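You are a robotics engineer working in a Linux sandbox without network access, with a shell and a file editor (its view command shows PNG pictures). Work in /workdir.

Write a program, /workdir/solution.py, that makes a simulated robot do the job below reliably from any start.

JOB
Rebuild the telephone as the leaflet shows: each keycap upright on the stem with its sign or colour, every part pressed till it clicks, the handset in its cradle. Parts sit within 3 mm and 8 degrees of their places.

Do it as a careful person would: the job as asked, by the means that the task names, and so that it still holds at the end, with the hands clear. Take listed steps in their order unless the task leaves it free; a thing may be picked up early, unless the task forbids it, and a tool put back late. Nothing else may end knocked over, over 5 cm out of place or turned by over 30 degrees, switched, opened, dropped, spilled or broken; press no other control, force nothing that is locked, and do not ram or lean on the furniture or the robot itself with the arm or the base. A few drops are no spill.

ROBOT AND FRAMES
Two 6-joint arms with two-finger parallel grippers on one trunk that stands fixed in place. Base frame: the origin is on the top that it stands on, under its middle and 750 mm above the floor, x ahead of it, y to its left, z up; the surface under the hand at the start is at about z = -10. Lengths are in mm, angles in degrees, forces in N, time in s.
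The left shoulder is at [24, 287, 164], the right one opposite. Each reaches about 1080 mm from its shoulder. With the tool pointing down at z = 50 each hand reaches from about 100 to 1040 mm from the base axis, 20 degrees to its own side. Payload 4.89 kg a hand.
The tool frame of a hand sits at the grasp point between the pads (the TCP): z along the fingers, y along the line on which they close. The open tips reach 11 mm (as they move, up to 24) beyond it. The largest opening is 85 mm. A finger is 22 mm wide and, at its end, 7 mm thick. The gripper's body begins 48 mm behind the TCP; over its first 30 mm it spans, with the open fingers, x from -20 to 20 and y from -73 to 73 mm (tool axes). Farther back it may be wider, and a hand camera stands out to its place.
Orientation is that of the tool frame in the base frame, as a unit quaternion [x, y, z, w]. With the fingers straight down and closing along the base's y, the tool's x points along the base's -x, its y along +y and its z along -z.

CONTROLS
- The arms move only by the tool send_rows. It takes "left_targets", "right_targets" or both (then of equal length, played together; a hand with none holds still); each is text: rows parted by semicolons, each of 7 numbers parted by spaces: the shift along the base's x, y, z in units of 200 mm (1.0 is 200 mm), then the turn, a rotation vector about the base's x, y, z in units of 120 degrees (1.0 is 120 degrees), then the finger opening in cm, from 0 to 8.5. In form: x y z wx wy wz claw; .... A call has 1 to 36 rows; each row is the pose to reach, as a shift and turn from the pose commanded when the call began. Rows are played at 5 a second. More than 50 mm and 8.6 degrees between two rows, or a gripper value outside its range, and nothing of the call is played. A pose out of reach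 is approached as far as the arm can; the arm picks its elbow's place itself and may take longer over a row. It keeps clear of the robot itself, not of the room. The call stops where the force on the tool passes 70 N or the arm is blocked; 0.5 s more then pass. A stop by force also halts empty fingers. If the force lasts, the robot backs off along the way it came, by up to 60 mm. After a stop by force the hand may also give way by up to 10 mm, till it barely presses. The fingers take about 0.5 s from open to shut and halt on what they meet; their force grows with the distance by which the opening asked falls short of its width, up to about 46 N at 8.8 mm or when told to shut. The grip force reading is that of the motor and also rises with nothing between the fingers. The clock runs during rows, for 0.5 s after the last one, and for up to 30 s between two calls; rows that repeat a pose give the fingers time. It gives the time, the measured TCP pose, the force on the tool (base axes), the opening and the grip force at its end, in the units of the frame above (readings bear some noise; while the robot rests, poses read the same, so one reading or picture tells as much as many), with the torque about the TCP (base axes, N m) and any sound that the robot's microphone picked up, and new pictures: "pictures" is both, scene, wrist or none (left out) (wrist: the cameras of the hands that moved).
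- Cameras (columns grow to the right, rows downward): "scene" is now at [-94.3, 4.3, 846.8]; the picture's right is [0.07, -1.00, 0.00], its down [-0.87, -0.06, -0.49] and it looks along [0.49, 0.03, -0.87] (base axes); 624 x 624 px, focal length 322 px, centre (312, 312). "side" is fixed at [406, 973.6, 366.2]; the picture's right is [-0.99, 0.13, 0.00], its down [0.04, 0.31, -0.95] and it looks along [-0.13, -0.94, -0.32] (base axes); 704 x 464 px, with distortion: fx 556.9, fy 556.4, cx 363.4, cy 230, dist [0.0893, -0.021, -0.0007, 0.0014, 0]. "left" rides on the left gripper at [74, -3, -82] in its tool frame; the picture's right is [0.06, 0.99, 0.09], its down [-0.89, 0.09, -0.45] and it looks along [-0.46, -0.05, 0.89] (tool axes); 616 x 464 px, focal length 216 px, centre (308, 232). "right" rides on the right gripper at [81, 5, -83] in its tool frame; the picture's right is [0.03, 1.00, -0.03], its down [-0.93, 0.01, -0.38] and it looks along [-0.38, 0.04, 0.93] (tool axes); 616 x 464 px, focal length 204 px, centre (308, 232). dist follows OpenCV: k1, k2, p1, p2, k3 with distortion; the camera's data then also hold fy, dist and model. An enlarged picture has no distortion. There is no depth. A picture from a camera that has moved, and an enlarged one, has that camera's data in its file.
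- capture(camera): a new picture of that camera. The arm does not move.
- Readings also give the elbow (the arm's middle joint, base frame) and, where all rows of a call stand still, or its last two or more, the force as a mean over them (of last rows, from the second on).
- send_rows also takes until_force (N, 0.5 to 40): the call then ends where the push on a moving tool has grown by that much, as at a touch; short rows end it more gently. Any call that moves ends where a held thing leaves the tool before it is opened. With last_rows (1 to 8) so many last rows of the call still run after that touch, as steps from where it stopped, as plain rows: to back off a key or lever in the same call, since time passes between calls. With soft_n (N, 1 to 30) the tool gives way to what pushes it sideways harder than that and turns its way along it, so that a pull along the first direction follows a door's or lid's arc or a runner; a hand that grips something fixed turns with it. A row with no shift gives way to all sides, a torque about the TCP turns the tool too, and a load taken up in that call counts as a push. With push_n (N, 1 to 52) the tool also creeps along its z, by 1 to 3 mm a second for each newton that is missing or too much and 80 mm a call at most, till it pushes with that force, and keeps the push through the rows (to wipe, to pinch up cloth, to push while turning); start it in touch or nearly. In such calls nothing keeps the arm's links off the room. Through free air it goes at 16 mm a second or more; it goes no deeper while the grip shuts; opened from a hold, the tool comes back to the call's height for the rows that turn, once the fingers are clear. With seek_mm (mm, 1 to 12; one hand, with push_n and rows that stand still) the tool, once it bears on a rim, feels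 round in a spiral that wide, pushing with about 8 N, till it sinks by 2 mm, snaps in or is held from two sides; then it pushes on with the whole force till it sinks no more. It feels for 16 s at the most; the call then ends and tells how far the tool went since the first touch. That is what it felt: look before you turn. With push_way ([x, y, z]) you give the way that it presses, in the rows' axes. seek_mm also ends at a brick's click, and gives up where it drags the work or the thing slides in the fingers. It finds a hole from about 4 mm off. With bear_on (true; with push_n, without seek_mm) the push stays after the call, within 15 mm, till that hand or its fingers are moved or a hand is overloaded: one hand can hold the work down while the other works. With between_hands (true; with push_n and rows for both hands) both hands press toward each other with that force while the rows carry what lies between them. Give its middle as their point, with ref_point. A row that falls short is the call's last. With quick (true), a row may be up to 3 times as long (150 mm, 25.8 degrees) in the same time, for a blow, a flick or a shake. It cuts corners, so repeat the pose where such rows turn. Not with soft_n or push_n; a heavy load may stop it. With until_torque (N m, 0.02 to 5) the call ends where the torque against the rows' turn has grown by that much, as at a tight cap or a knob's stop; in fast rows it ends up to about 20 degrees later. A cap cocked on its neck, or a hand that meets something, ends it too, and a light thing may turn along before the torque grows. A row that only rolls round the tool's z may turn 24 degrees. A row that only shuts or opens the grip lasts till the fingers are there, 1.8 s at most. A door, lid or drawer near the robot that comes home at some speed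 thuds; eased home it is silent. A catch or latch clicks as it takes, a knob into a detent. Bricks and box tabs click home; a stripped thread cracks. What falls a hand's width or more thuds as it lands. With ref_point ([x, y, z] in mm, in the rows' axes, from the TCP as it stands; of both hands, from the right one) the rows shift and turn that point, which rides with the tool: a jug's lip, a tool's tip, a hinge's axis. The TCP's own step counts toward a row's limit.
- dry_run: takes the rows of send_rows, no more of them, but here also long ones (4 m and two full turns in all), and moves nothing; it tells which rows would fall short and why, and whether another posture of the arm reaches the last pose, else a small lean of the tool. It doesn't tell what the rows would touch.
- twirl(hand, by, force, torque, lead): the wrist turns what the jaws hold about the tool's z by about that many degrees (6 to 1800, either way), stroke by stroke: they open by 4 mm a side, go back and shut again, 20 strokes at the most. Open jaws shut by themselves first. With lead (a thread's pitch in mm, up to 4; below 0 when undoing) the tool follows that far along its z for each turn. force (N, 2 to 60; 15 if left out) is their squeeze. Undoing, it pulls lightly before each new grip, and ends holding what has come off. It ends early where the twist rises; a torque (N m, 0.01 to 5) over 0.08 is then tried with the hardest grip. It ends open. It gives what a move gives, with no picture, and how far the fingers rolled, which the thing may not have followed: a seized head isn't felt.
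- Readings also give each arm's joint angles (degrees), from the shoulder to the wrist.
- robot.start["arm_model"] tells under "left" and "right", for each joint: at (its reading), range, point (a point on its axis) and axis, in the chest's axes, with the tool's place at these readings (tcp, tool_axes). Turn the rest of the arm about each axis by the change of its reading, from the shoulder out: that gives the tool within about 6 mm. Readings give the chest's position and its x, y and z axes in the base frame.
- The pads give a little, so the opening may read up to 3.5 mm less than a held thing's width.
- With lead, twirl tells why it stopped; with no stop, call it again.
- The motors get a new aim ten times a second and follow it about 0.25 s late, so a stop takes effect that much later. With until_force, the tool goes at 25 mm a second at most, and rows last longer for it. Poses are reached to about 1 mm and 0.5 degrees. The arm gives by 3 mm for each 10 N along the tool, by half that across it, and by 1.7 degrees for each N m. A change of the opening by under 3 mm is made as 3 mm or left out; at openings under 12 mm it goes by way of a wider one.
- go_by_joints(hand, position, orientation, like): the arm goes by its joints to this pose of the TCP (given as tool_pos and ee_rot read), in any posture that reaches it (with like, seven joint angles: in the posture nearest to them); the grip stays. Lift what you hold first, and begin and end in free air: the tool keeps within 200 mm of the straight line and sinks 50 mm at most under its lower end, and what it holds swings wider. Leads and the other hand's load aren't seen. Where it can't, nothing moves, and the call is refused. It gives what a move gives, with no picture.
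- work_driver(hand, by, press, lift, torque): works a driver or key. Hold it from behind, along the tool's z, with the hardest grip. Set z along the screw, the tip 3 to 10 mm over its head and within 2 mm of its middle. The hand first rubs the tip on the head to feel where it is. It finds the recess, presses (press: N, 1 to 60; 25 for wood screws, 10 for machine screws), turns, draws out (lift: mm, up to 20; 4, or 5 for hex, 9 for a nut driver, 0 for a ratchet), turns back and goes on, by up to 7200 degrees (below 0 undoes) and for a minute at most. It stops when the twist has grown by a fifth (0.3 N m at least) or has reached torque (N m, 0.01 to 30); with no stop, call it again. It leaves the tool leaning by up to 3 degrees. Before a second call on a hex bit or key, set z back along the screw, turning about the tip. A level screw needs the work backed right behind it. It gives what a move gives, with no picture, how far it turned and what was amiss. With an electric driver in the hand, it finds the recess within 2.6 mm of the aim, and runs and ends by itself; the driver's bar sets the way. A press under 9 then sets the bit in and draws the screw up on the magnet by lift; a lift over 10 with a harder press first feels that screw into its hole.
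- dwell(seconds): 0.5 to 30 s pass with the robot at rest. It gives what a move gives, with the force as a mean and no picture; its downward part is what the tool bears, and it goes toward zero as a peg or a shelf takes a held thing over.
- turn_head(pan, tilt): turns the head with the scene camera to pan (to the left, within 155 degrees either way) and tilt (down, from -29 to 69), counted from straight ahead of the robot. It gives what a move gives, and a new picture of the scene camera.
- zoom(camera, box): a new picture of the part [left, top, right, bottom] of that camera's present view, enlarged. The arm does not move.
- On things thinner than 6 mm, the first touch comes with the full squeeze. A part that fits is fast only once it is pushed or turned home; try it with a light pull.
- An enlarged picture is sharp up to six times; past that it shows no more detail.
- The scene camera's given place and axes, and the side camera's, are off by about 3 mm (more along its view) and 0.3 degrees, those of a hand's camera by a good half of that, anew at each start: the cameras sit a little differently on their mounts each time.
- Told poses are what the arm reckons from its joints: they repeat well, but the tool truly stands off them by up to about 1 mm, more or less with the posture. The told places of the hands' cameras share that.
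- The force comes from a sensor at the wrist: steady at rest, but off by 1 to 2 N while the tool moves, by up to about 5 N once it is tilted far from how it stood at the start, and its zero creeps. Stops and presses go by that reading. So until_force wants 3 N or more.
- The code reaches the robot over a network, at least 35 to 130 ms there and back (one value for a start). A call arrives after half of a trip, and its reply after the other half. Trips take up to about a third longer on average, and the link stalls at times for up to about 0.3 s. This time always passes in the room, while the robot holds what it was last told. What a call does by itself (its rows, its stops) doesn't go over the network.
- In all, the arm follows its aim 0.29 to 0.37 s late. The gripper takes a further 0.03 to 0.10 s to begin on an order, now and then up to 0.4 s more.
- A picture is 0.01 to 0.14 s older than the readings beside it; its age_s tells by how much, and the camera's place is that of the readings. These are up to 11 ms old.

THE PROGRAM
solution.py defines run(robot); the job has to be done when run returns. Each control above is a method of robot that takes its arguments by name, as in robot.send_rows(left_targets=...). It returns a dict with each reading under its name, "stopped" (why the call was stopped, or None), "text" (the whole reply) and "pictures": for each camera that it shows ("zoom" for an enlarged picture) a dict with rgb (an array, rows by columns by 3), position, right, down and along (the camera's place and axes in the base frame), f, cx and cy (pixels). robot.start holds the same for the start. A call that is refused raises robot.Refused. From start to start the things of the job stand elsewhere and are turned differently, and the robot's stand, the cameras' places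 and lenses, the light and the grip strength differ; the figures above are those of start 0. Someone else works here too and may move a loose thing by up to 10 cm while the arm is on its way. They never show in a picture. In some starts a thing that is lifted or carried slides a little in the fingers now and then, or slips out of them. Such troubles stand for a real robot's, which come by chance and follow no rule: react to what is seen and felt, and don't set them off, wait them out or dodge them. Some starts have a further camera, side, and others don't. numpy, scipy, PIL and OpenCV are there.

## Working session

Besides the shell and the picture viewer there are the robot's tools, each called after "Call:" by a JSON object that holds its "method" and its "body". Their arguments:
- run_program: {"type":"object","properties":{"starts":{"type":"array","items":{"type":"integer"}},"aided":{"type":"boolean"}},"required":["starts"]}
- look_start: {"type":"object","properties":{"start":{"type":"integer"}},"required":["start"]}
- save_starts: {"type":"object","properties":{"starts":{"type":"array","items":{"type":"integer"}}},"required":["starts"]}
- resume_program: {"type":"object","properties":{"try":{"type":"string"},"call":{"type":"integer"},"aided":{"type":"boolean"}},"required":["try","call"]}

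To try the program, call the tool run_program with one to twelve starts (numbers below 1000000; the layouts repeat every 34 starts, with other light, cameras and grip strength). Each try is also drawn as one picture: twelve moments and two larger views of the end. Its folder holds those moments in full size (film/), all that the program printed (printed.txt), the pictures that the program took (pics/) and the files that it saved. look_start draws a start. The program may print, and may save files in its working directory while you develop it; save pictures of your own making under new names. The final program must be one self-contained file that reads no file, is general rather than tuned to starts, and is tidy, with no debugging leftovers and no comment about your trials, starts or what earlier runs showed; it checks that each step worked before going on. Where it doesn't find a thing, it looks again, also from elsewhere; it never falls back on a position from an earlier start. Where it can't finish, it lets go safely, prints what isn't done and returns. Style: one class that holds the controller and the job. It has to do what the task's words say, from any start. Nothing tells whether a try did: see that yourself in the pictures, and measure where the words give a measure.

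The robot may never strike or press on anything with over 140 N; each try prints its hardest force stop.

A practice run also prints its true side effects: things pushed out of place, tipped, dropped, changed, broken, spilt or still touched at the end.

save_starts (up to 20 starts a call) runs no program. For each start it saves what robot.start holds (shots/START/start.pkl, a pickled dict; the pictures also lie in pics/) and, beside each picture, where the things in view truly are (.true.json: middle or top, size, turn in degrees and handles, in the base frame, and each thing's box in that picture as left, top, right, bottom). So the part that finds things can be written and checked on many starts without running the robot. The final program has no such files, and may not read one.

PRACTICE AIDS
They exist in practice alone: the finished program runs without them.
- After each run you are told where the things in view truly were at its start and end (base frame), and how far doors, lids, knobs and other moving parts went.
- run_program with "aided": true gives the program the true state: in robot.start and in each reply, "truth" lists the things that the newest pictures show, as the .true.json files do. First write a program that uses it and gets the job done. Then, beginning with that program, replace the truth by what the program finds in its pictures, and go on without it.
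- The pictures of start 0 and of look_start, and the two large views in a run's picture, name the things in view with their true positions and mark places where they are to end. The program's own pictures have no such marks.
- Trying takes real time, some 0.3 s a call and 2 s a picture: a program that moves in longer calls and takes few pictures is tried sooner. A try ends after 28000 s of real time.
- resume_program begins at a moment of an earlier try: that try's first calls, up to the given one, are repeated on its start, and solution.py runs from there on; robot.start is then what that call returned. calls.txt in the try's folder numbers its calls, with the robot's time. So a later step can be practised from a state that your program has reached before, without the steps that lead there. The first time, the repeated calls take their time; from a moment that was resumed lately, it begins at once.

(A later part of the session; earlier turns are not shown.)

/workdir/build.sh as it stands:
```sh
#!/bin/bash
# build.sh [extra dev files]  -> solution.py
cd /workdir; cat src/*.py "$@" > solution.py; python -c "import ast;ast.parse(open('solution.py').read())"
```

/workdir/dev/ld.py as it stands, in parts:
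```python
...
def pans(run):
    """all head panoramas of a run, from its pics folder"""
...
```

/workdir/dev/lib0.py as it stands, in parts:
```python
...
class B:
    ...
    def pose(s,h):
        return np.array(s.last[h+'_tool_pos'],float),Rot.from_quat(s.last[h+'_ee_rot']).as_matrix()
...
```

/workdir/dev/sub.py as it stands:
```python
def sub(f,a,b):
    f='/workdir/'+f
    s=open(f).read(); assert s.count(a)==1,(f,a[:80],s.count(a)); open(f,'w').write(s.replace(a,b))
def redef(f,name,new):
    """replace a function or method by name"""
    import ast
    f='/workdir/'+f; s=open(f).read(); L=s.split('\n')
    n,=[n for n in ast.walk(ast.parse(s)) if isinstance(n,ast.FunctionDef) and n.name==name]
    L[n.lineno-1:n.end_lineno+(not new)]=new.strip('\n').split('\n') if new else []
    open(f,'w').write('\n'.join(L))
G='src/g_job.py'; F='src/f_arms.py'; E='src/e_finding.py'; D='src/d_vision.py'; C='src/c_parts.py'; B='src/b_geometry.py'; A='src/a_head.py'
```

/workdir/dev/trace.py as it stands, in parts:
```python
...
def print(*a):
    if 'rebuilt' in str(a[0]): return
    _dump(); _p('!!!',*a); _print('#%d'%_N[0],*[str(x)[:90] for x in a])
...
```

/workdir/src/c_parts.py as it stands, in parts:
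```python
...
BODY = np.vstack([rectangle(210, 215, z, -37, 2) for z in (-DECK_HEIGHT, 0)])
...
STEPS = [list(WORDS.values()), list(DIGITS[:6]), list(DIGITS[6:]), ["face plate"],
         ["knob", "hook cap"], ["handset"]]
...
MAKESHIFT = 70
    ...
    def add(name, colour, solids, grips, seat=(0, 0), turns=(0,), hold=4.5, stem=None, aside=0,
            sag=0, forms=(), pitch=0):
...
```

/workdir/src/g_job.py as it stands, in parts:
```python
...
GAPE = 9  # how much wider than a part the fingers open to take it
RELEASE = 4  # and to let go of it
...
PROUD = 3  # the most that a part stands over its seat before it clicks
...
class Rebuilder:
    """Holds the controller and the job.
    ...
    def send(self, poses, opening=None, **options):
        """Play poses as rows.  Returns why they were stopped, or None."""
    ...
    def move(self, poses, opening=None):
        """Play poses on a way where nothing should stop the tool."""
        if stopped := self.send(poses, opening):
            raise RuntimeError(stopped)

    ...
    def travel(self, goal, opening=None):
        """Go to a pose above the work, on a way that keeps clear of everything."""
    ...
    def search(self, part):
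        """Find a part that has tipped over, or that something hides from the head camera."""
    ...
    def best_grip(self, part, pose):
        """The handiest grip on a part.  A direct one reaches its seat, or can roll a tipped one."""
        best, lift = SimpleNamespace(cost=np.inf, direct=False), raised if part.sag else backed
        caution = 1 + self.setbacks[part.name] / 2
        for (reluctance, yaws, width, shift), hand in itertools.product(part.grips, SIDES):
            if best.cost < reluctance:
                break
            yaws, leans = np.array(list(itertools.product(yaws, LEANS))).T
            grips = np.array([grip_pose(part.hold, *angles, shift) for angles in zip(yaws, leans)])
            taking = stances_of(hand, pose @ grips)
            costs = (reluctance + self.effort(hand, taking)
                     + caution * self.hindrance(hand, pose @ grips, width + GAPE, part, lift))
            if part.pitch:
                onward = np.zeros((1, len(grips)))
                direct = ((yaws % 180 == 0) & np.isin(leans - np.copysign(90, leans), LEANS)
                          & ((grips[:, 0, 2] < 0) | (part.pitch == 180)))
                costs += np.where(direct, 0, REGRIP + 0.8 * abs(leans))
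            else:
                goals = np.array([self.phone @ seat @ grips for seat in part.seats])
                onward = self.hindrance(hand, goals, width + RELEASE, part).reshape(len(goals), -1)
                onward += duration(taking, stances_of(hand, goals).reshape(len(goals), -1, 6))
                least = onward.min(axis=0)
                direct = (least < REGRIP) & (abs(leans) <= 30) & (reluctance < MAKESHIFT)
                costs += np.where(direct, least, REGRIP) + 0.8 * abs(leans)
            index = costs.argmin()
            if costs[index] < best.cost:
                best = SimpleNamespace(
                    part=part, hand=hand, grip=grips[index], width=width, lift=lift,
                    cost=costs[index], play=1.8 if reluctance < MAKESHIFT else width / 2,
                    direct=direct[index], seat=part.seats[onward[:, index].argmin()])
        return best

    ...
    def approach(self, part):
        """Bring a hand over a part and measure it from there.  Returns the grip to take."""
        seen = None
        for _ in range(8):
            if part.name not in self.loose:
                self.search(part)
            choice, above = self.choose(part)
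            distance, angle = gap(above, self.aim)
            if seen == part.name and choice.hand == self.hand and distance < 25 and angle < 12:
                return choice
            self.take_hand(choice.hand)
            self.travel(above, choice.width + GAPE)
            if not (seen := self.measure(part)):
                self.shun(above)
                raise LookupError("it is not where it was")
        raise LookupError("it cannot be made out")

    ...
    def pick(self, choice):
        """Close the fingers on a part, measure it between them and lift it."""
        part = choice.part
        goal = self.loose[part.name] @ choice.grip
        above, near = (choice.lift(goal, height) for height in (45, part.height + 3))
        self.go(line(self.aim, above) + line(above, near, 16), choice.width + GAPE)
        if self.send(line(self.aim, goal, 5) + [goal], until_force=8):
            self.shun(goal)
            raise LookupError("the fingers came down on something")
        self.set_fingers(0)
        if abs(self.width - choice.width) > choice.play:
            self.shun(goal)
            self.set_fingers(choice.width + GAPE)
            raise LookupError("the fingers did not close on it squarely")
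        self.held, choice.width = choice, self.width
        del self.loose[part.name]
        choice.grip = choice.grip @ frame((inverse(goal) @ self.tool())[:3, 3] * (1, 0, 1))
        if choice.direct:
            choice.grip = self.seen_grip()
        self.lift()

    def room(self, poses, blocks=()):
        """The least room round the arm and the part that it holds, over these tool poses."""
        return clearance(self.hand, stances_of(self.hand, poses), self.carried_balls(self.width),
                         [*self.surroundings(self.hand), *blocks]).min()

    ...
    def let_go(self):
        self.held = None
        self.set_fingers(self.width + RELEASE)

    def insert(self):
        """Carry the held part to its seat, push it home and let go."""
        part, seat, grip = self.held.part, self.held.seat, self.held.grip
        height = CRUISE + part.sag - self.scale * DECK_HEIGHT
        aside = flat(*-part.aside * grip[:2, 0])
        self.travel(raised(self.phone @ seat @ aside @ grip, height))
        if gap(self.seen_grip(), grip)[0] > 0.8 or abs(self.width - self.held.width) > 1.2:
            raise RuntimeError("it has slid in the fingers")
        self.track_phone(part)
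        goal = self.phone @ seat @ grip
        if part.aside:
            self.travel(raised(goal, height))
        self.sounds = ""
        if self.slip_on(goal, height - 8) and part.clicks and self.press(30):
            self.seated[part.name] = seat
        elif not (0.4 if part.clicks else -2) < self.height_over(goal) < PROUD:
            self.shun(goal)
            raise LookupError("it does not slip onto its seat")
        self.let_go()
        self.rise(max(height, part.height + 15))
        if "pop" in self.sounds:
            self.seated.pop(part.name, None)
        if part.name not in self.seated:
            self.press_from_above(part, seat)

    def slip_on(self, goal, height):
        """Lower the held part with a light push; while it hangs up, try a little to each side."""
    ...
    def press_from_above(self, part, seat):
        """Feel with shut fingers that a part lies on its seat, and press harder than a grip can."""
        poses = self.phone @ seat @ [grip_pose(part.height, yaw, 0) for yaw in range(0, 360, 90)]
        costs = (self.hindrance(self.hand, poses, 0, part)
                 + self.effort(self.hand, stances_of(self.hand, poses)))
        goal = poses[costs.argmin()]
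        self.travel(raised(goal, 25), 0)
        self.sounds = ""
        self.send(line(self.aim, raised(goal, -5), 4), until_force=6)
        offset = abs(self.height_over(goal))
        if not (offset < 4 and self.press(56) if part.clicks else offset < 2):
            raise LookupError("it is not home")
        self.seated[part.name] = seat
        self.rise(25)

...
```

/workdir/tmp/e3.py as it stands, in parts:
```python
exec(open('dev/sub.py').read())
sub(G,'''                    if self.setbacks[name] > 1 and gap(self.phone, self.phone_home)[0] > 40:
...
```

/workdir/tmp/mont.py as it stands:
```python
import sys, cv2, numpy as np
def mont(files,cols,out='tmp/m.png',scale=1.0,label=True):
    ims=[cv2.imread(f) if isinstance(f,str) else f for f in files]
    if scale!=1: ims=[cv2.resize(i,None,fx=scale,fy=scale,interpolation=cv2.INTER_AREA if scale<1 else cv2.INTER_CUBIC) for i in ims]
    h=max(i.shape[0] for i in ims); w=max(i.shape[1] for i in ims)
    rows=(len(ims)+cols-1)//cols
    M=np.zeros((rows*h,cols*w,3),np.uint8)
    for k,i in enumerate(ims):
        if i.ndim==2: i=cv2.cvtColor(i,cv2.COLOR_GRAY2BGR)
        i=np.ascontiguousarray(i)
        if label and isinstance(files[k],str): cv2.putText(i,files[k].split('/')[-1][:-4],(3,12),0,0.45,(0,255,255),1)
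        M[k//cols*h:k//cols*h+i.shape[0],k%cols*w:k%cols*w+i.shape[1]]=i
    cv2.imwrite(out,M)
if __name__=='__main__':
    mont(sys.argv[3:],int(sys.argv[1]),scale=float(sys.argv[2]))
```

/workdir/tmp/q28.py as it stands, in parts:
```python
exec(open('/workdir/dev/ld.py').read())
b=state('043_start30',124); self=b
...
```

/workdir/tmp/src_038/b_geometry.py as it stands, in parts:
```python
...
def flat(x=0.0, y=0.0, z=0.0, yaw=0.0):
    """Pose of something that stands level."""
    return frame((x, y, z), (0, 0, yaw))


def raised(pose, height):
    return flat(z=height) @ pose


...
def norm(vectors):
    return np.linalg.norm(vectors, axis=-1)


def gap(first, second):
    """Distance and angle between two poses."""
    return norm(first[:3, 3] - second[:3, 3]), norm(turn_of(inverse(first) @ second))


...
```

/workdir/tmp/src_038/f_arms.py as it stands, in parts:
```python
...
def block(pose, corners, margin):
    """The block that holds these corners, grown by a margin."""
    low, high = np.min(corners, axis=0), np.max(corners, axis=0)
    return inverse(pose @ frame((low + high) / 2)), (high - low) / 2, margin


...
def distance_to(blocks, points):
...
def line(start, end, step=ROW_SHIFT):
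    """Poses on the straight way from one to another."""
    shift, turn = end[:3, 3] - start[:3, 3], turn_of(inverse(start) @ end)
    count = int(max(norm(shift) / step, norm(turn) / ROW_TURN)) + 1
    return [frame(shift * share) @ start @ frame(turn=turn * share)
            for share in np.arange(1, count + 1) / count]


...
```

```bash
cd /workdir && export OMP_NUM_THREADS=1 OPENBLAS_NUM_THREADS=1; L=runs/046_start370/log.txt; a=$(grep -n 'mount 1$' $L | head -1 | cut -d: -f1); b=$(grep -n '!!! 1: the fingers came' $L | head -1 | cut -d: -f1); sed -n "${a},$((b+2))p" $L | grep -v ' pic \|route' | sed 's/stopped in row/STOP/; s/: the force on the tool changed.*//' | cut -c1-150; grep '< survey\|put_phone\|!!!' $L | cut -c1-70 | sed -n '6,50p'
```

```text
  > mount 1
  > approach 1
  > park
      #220 t=348.1 r n=20 [90.8, -23.2, 592.4] F [0.3, 0.2, 0.2] w 19.2   
      #221 t=350.9 r n=10 [-73.7, -175.4, 704.8] F [0.2, -0.1, 0.3] w 19.2   
      #222 t=356.1 l n=22 [251.5, 455.4, 86.6] F [0.3, -0.3, -0.3] w 23.2   
  > measure 1
      examine 1 (207.8 447.3 -5.7|-163.1) 0.990
  < approach left w 14.3 lean 30 cost 49.6 direct True
  > pick
      #224 t=358.6 l n=6 [223.6, 451.6, 39.5] F [0.1, -0.1, -0.5] w 23.2   
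      #225 t=360.4 l n=5 [214.1, 449.1, 22.8] F [0.3, 0.4, -0.4] w 23.2   
      #226 t=361.8 l n=2 [214.1, 449.1, 22.8] F [0.1, 0.6, -0.8] w 14.4   
  > seen_grip
  < seen_grip (-8.7 0.0 27.9|-0.6) d0.2
  > lift
      #228 t=363.4 l n=3 [249.7, 459.8, 86.6] F [-0.2, -0.3, -1.3] w 14.4   
  < pick held (-8.7 0.0 27.9|-0.6)
  > insert
      #229 t=368.2 l n=20 [389.6, 208.1, 86.5] F [-0.8, 0.7, 0.3] w 14.4   
      #230 t=370.4 l n=7 [364.1, 100.2, 86.5] F [-0.9, 2.4, 0.7] w 14.4   
  > seen_grip
  < seen_grip (-8.7 0.0 27.9|0.6) d0.1
  > track_phone 1
      fit_outline (403.8 98.1 27.1|-1.8) d(0.4 -0.9 0.0|0.1) 1.00
  > slip_on 23.239717582686566
      #233 t=373.0 l n=6 [364.3, 100.0, 59.5] F [-0.4, 1.7, 0.9] w 14.4  STOP 6 (left hand)
  > press 17
      #234 t=374.2 l n=2 [364.5, 100.1, 56.2] F [-0.9, 3.5, 6.5] w 14.4   
      #235 t=375.4 l n=2 [364.4, 100.1, 56.1] F [-2.6, 8.9, 16.4] w 14.4   
      #236 t=376.4 l n=1 [364.5, 100.0, 56.3] F [-0.2, 5.5, 4.1] w 14.4   
  > press 30
      #237 t=378.0 l n=4 [364.2, 100.3, 55.4] F [-3.4, 12.1, 24.7] w 14.4 snap  
      #238 t=379.0 l n=1 [364.4, 100.2, 55.6] F [-0.8, 5.3, 1.9] w 14.4 pop  
      #239 t=380.4 l n=2 [364.0, 100.1, 56.0] F [-1.1, 5.6, 2.5] w 18.0   
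      #240 t=381.6 l n=2 [364.5, 99.2, 86.3] F [-0.9, 1.1, 0.2] w 18.4 snap  
  > press_from_above 1
      #241 t=385.3 l n=14 [371.3, 98.7, 89.1] F [-0.5, 0.3, 0.8] w 0.0   
      #242 t=387.7 l n=8 [371.5, 98.9, 64.9] F [-0.6, 0.3, 2.0] w 0.0  STOP 8 (left hand)
  > press 56
      #243 t=389.9 l n=7 [371.7, 98.6, 64.3] F [-12.7, 7.8, 52.8] w 0.0   
      #244 t=390.9 l n=1 [371.8, 98.6, 64.3] F [-13.3, 8.4, 56.0] w 0.0   
      #245 t=391.9 l n=1 [371.6, 98.7, 64.8] F [-1.0, 1.1, 5.3] w 0.0   
!!! 1: it is not home
      #246 t=392.9 l n=1 [371.5, 99.0, 86.8] F [-0.2, 0.5, 0.7] w 0.0   
  > survey
  > park
      #247 t=397.9 l n=21 [-74.4, 175.2, 705.0] F [-0.4, 0.2, 0.1] w 20.0   
  < survey phone (403.2 97.8 27.1|-1.7) s 1.024 missing ['7'] {'handset': '(461.0 411.3 -5.7|64.4)', 'face plate': '(344.7 -309.3 -5.7|-23.5)', '*': '
  > mount 1
  > approach 1
      #266 t=416.9 l n=20 [371.2, 97.8, 119.1] F [-1.3, 0.2, 0.6] w 28.0   
  > measure 1
      examine 1 (370.8 97.8 27.1|-3.5) 0.989
  < approach left w 18.4 lean -0 cost 0.3 direct True
  > pick
      #268 t=419.1 l n=5 [371.0, 97.8, 71.4] F [-1.0, -0.1, 0.9] w 28.0   
      #269 t=420.8 l n=5 [370.7, 98.2, 58.4] F [-0.6, 0.2, 2.2] w 28.0  STOP 5 (left hand)
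!!! 1: the fingers came down on something
      #270 t=422.0 l n=2 [370.9, 98.1, 86.8] F [-0.6, 0.1, -0.5] w 28.0   
  > survey
!!! 1: the fingers came down on something
  < survey phone (403.2 97.9 27.1|-1.7) s 1.024 missing ['7'] {'handse
!!! 1: the fingers came down on something
  < survey phone (403.1 95.8 27.1|-1.7) s 1.024 missing ['7', 'handset
!!! 1: the fingers came down on something
  < survey phone (403.2 95.8 27.1|-1.6) s 1.024 missing ['7'] {'handse
!!! 1: the fingers came down on something
  < survey phone (403.2 95.9 27.1|-1.7) s 1.024 missing ['7'] {'handse
!!! 1: the fingers came down on something
  < survey phone (403.3 97.9 27.1|-1.7) s 1.024 missing ['7'] {'handse
!!! 1: the telephone is not where it was
  < survey phone (450.8 334.7 27.1|-3.2) s 1.024 missing ['7', 'handse
  > put_phone_back
  < survey phone (450.9 334.9 27.1|-3.3) s 1.024 missing ['7', 'handse
  > put_phone_back
  < survey phone (450.8 334.8 27.1|-3.2) s 1.024 missing ['7', 'handse
!!! 1: the fingers came down on something
  < survey phone (450.8 335.0 27.1|-3.3) s 1.024 missing ['7', 'handse
  > put_phone_back
  < survey phone (450.9 334.9 27.1|-3.3) s 1.024 missing ['1', '7', 'h
  > put_phone_back
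  < survey phone (450.9 335.2 27.1|-3.2) s 1.024 missing ['1', '7', 'h
!!! 1: the fingers came down on something
!!! Not mounted: 1, 7, 8, 9, *, 0, #, face plate, knob, hook cap, hand
```

```bash
cd /workdir && export OMP_NUM_THREADS=1 OPENBLAS_NUM_THREADS=1; python dev/mkpans.py 046; rm -rf runs/046*/pics; grep -c 'not home' runs/0[234]*/log.txt | grep -v ':0'; grep -l 'not home' runs/0[34]*/printed.txt; echo pops; grep -n ' pop' runs/0[34]*/log.txt | cut -c1-130; python - <<'EOF'
import glob,re,collections
out=collections.defaultdict(list)
H={'knob':13.8,'face plate':17,'handset':34.3}
for f in sorted(glob.glob('/workdir/runs/0[34]*/log.txt')):
    t=open(f).read(); m=re.search(r's (\S+) level (\S+)',t)
    if not m or f<'/workdir/runs/033': continue
    s,lev=map(float,m.groups())
    for m in re.finditer(r'> press_from_above (.*)\n((?:(?:      |  > press ).*\n)*)',t):
        n=m.group(1); rows=re.findall(r'\[\S+, \S+, (\S+)\] F \[\S+, \S+, (\S+)\] w \S+ (\w*)',m.group(2))[1:-1]
        top=lev+s*(32+H.get(n,13))+23.6
        out[n if n in H or n=='hook cap' else 'key'].append(' '.join('%.1f/%.0f%s'%(float(z)-top,float(F),w[:1]) for z,F,w in rows))
for k,v in out.items(): print(k,len(v),' | '.join(v[-14:]))
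EOF
grep -n 'def cap' -A4 src/b_geometry.py
```

```text
runs/046_start370/log.txt:1
runs/046_start370/printed.txt
pops
runs/031_start48/log.txt:631:      #389 t=530.8 l n=1 [415.7, 72.1, 56.1] F [-1.8, 1.0, 7.7] w 18.0 pop  
runs/031_start51/log.txt:372:      #233 t=310.6 l n=1 [278.7, -148.0, 52.7] F [-2.5, 0.6, 2.4] w 13.3 pop  
runs/033_start71/log.txt:666:      #399 t=577.0 r n=3 [473.7, -29.3, 119.6] F [-0.3, 0.0, 0.1] w 17.6 pop  
runs/034_start78/log.txt:562:      #311 t=446.0 l n=2 [257.3, -152.1, 59.1] F [0.3, -0.7, 2.8] w 18.5 pop  
runs/038_start23/log.txt:618:      #335 t=480.7 r n=1 [201.6, 4.3, 53.1] F [0.2, 2.8, 3.7] w 13.7 pop  
runs/042_start30/log.txt:414:      #241 t=353.9 l n=1 [363.0, 99.9, 55.8] F [-1.5, 2.8, 3.7] w 14.3 pop  
runs/046_start345/log.txt:414:      #222 t=345.6 l n=1 [259.6, 89.6, 54.4] F [-0.6, 0.9, 1.3] w 13.1 pop  
runs/046_start370/log.txt:406:      #238 t=379.0 l n=1 [364.4, 100.2, 55.6] F [-0.8, 5.3, 1.9] w 14.4 pop  
key 19 1.4/2 -0.4/45s 0.1/5 | 1.7/1 -0.0/54s 0.5/5 | 1.0/2 -0.7/44s -0.2/5 | 2.4/1 0.6/50s 1.1/5 | 2.1/1 0.7/48s 1.2/3 | 2.1/2 0.3/49s 0.8/4 | 1.1/2 -0.4/48s 0.1/4 | 2.0/1 0.2/45s 0.7/5 | 1.4/2 -0.2/55s 0.3/4 | 1.3/1 -0.6/46s -0.2/4 | 1.0/2 -0.7/46s -0.3/5 | 0.5/0s 0.9/0 | 0.9/-0 -0.9/44s -0.4/3 | 0.9/2 0.3/53 0.3/56
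face plate 21 2.0/1 0.4/51s 0.6/3 | 1.1/1 -0.3/44s -0.1/3 | 1.5/1 -0.0/50s 0.2/3 | 0.6/1 -0.8/49s -0.5/3 | 1.4/2 0.1/46s 0.3/3 | 0.8/1 -0.6/53s -0.4/4 | 1.2/1 -0.3/50s -0.1/4 | 1.0/1 -0.6/44s -0.4/3 | 1.2/1 -0.0/51s 0.2/4 | 2.0/2 0.6/51s 0.8/4 | 1.6/2 0.3/48s 0.5/4 | 1.1/1 -0.2/49s -0.0/4 | 0.8/0 -0.5/44s -0.4/2 | 1.2/0 -0.2/48s 0.0/4
knob 2 2.4/1 0.9/43s 1.4/5 | 3.0/1 1.3/38s 1.7/3
handset 36 -0.1/1 | -0.5/0 | -1.2/2 | 0.7/1 | -0.2/1 | -0.3/2 | -0.3/2 | 0.0/2 | -0.3/1 | -0.3/2 | -0.1/2 | -1.4/0 | -0.9/1 | -0.5/1
70:def cap(width, depth):
71-    """Corners of a keycap: a block with a bevelled top."""
72-    return np.vstack([rectangle(width, depth, 0), rectangle(width, depth, 10.4),
73-                      rectangle(width - 2.4, depth - 2.4, 13)])
74-
```

```bash
cd /workdir && export OMP_NUM_THREADS=1 OPENBLAS_NUM_THREADS=1; python - <<'EOF'
exec(open('dev/sub.py').read())
sub(G,'''        if "pop" in self.sounds:
            self.seated.pop(part.name, None)
        if part.name not in self.seated:
            self.press_from_above(part, seat)
''','''        if "pop" in self.sounds:
            self.seated.pop(part.name, None)
            self.sounds = self.sounds.rpartition("pop")[2]
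        if part.name not in self.seated:
            self.press_from_above(part, seat)
''')
sub(G,'''        self.travel(raised(goal, 25), 0)
        self.sounds = ""
''','''        self.travel(raised(goal, 25), 0)
''')
sub(G,'''        caution = 1 + self.setbacks[part.name] / 2
''','''        caution = 1 + self.setbacks[part.name] / 2
        gape = GAPE if pose[2, 3] < self.level + 10 else RELEASE
''')
sub(G,'pose @ grips, width + GAPE, part, lift))','pose @ grips, width + gape, part, lift))')
sub(G,'''                    part=part, hand=hand, grip=grips[index], width=width, lift=lift,
                    cost=costs[index], play=1.8 if reluctance < MAKESHIFT else width / 2,
''','''                    part=part, hand=hand, grip=grips[index], width=width, opening=width + gape,
                    lift=lift, cost=costs[index], play=1.8 if reluctance < MAKESHIFT else width / 2,
''')
s=open(G).read(); print(s.count('choice.width + GAPE')); open(G,'w').write(s.replace('choice.width + GAPE','choice.opening'))
sub(G,'''        del self.loose[part.name]
        choice.grip''','''        if gap(self.loose.pop(part.name), self.phone @ choice.seat)[0] < PROUD:
            self.pull_lightly()
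        choice.grip''')
sub(G,'''    def room(self, poses''','''    def pull_lightly(self):
        """Try whether a part that is gripped on its seat is fast there; if so, leave it."""
        start = self.aim
        fast = self.send(line(start, raised(start, 8), 2), until_force=3.5)
        self.move(line(self.aim, start, 4))
        if fast:
            self.seated[self.held.part.name] = self.held.seat
            self.let_go()
            raise RuntimeError("it is fast on its seat already")

    def room(self, poses''')
EOF
cat > dev/t_fast.py <<'EOF'

_mount=Rebuilder.mount; _DONE=set()
def _m2(s,n):
    _mount(s,n)
    for step in STEPS:
        if n in step and all(k in s.seated for k in step) and step[0] not in _DONE:
            _DONE.add(step[0])
            for k in {step[0],step[-1]}: del s.seated[k]
            s.map_in_doubt=True
Rebuilder.mount=_m2
EOF
./build.sh dev/trace.py dev/t_fast.py
```

```text
4
```

Call:
{"method": "run_program", "body": {"starts": [370], "aided": true}}

```text
start 370: the program ran to its end; ended at 1327 s after 1085 calls; force stops 0; side effects: none; picture: runs/047_start370/film.png
truly, at the start (base frame, mm): telephone base middle [366.0, 102.0, 15.0], turned -2.0 degrees; washed handset middle [463.0, 415.0, 12.0], turned 64.0 degrees; one keycap middle [208.0, 447.0, 1.0], turned -162.0 degrees; two keycap middle [196.0, -45.0, 1.0], turned -34.0 degrees; three keycap middle [137.0, -55.0, 1.0], turned -89.0 degrees; four keycap middle [231.0, 290.0, 1.0], turned 157.0 degrees; five keycap middle [268.0, 544.0, 1.0], turned 23.0 degrees; six keycap middle [146.0, 149.0, 1.0], turned -166.0 degrees; seven keycap middle [86.0, 20.0, 1.0], turned 35.0 degrees; eight keycap middle [203.0, 88.0, 1.0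], turned 31.0 degrees; nine keycap middle [259.0, 264.0, 1.0], turned 69.0 degrees; star keycap middle [511.0, 209.0, 1.0], turned 159.0 degrees; zero keycap middle [141.0, 188.0, 1.0], turned 94.0 degrees; hash keycap middle [216.0, 140.0, 1.0], turned -151.0 degrees; help keycap middle [357.0, -208.0, 1.0], turned 59.0 degrees; reception keycap middle [456.0, -113.0, 1.0], turned 160.0 degrees
truly, at the end (base frame, mm): telephone base middle [362.0, 101.0, 15.0], turned -2.0 degrees; washed handset middle [463.0, 415.0, 12.0], turned 64.0 degrees; one keycap middle [367.0, 99.0, 34.0], turned -2.0 degrees; two keycap middle [399.0, 98.0, 34.0], turned -2.0 degrees; three keycap middle [432.0, 96.0, 34.0], turned -2.0 degrees; four keycap middle [366.0, 73.0, 34.0], turned -2.0 degrees; five keycap middle [398.0, 71.0, 34.0], turned -3.0 degrees; six keycap middle [431.0, 70.0, 34.0], turned -2.0 degrees; seven keycap middle [364.0, 47.0, 34.0], turned -2.0 degrees; eight keycap middle [397.0, 45.0, 34.0], turned -2.0 degrees; nine keycap middle [430.0, 44.0, 34.0], turned -2.0 degrees; star keycap middle [363.0, 21.0, 34.0], turned -4.0 degrees; zero keycap middle [396.0, 19.0, 34.0], turned -3.0 degrees; hash keycap middle [429.0, 18.0, 34.0], turned -2.0 degrees; help keycap middle [359.0, 161.0, 34.0], turned -2.0 degrees; reception keycap middle [388.0, 160.0, 34.0], turned -3.0 degrees
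#141 HELP: it is fast on its seat already
#150 FOOD: it is fast on its seat already
#191 4: the fingers did not close on it squarely
#338 1: it is fast on its seat already
#347 6: it is fast on its seat already
#546 #: it is fast on its seat already
#594 7: there is no free way
#681 7: it is fast on its seat already
#764 face plate: the telephone is not in sight
#804 face plate: the telephone is not in sight
#844 face plate: the telephone is not in sight
#884 face plate: the telephone is not in sight
#924 face plate: the telephone is not in sight
#964 face plate: the telephone is not in sight
#1004 face plate: the telephone is not in sight
#1044 face plate: the telephone is not in sight
#1084 face plate: the telephone is not in sight
#1085 Not mounted: face plate, knob, hook cap, handset.
seated 16 t=1327 real=1282 cpu=272
```

```bash
cd /workdir && export OMP_NUM_THREADS=1 OPENBLAS_NUM_THREADS=1; python - <<'EOF'
exec(open('/workdir/dev/ld.py').read())
import re
P=pans('047_start370'); v=P[-1](); v.rgb=cv2.imencode('.png',v.rgb)[1]; v.scale,v.level=1.024,-5.7; pickle.dump(v,open('/workdir/tmp/pans/047_start370_9.pkl','wb'))
n=0
for f in sorted(glob.glob('/workdir/runs/0[34]*/log.txt')):
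    t=open(f).read(); n+='> mount' in t
    for m in re.finditer(r'!!! (.*): it has slipped out',t):
        name=m.group(1); pre=t[:m.start()]; pre=pre[pre.rfind('  > pick'):]
        rows=re.findall(r't=(\S+) . n=\d+ \[(\S+), (\S+), (\S+)\] F .*? w (\S+)',pre); rows=np.array(rows,float)
        s=re.search(r'< survey phone \((\S+) (\S+) (\S+)\|(\S+)\) s (\S+) .*',t[m.end():])
        if not s: continue
        ph=flat(*map(float,s.groups()[:4])); q=re.search(re.escape(repr(name))+r": '\((\S+) (\S+) (\S+)\|",s.group(0))
        out='gone'
        if q:
            q=np.array(q.groups(),float); out='moved %.0f z %.0f to phone %.0f (from %.0f)'%(norm(q[:2]-rows[2,1:3]),q[2],*distance_to([block(ph,float(s.group(5))*BODY,0)],np.array([[*q[:2],10],[*rows[2,1:3],10]])))
        print(f[14:27],name,'calls',len(rows)-3,'dt %.1f-%.1f'%(rows[-2,0]-rows[2,0],rows[-1,0]-rows[2,0]),out)
print(n)
EOF
rm -rf runs/047*/pics
```

```text
030_start37/l 7 calls 1 dt 0.0-1.4 moved 21 z -3 to phone 83 (from 98)
030_start43/l handset calls 1 dt 0.0-1.8 moved 1 z -2 to phone 325 (from 325)
034_start80/l handset calls 1 dt 0.0-1.5 moved 4 z 1 to phone 241 (from 240)
035_start87/l FOOD calls 2 dt 1.6-3.1 moved 43 z -2 to phone 189 (from 225)
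042_start30/l FOOD calls 2 dt 1.5-3.3 moved 148 z -6 to phone 34 (from 170)
042_start30/l 0 calls 2 dt 1.4-3.0 moved 54 z -6 to phone 66 (from 118)
042_start30/l handset calls 1 dt 0.0-1.6 moved 24 z -6 to phone 230 (from 208)
046_start341/ handset calls 1 dt 0.0-1.3 moved 2 z -7 to phone 303 (from 303)
046_start343/ 0 calls 2 dt 1.3-2.5 gone
046_start343/ handset calls 3 dt 4.1-6.8 moved 246 z -4 to phone 134 (from 318)
046_start346/ handset calls 1 dt 0.0-1.4 moved 20 z -2 to phone 245 (from 265)
63
```

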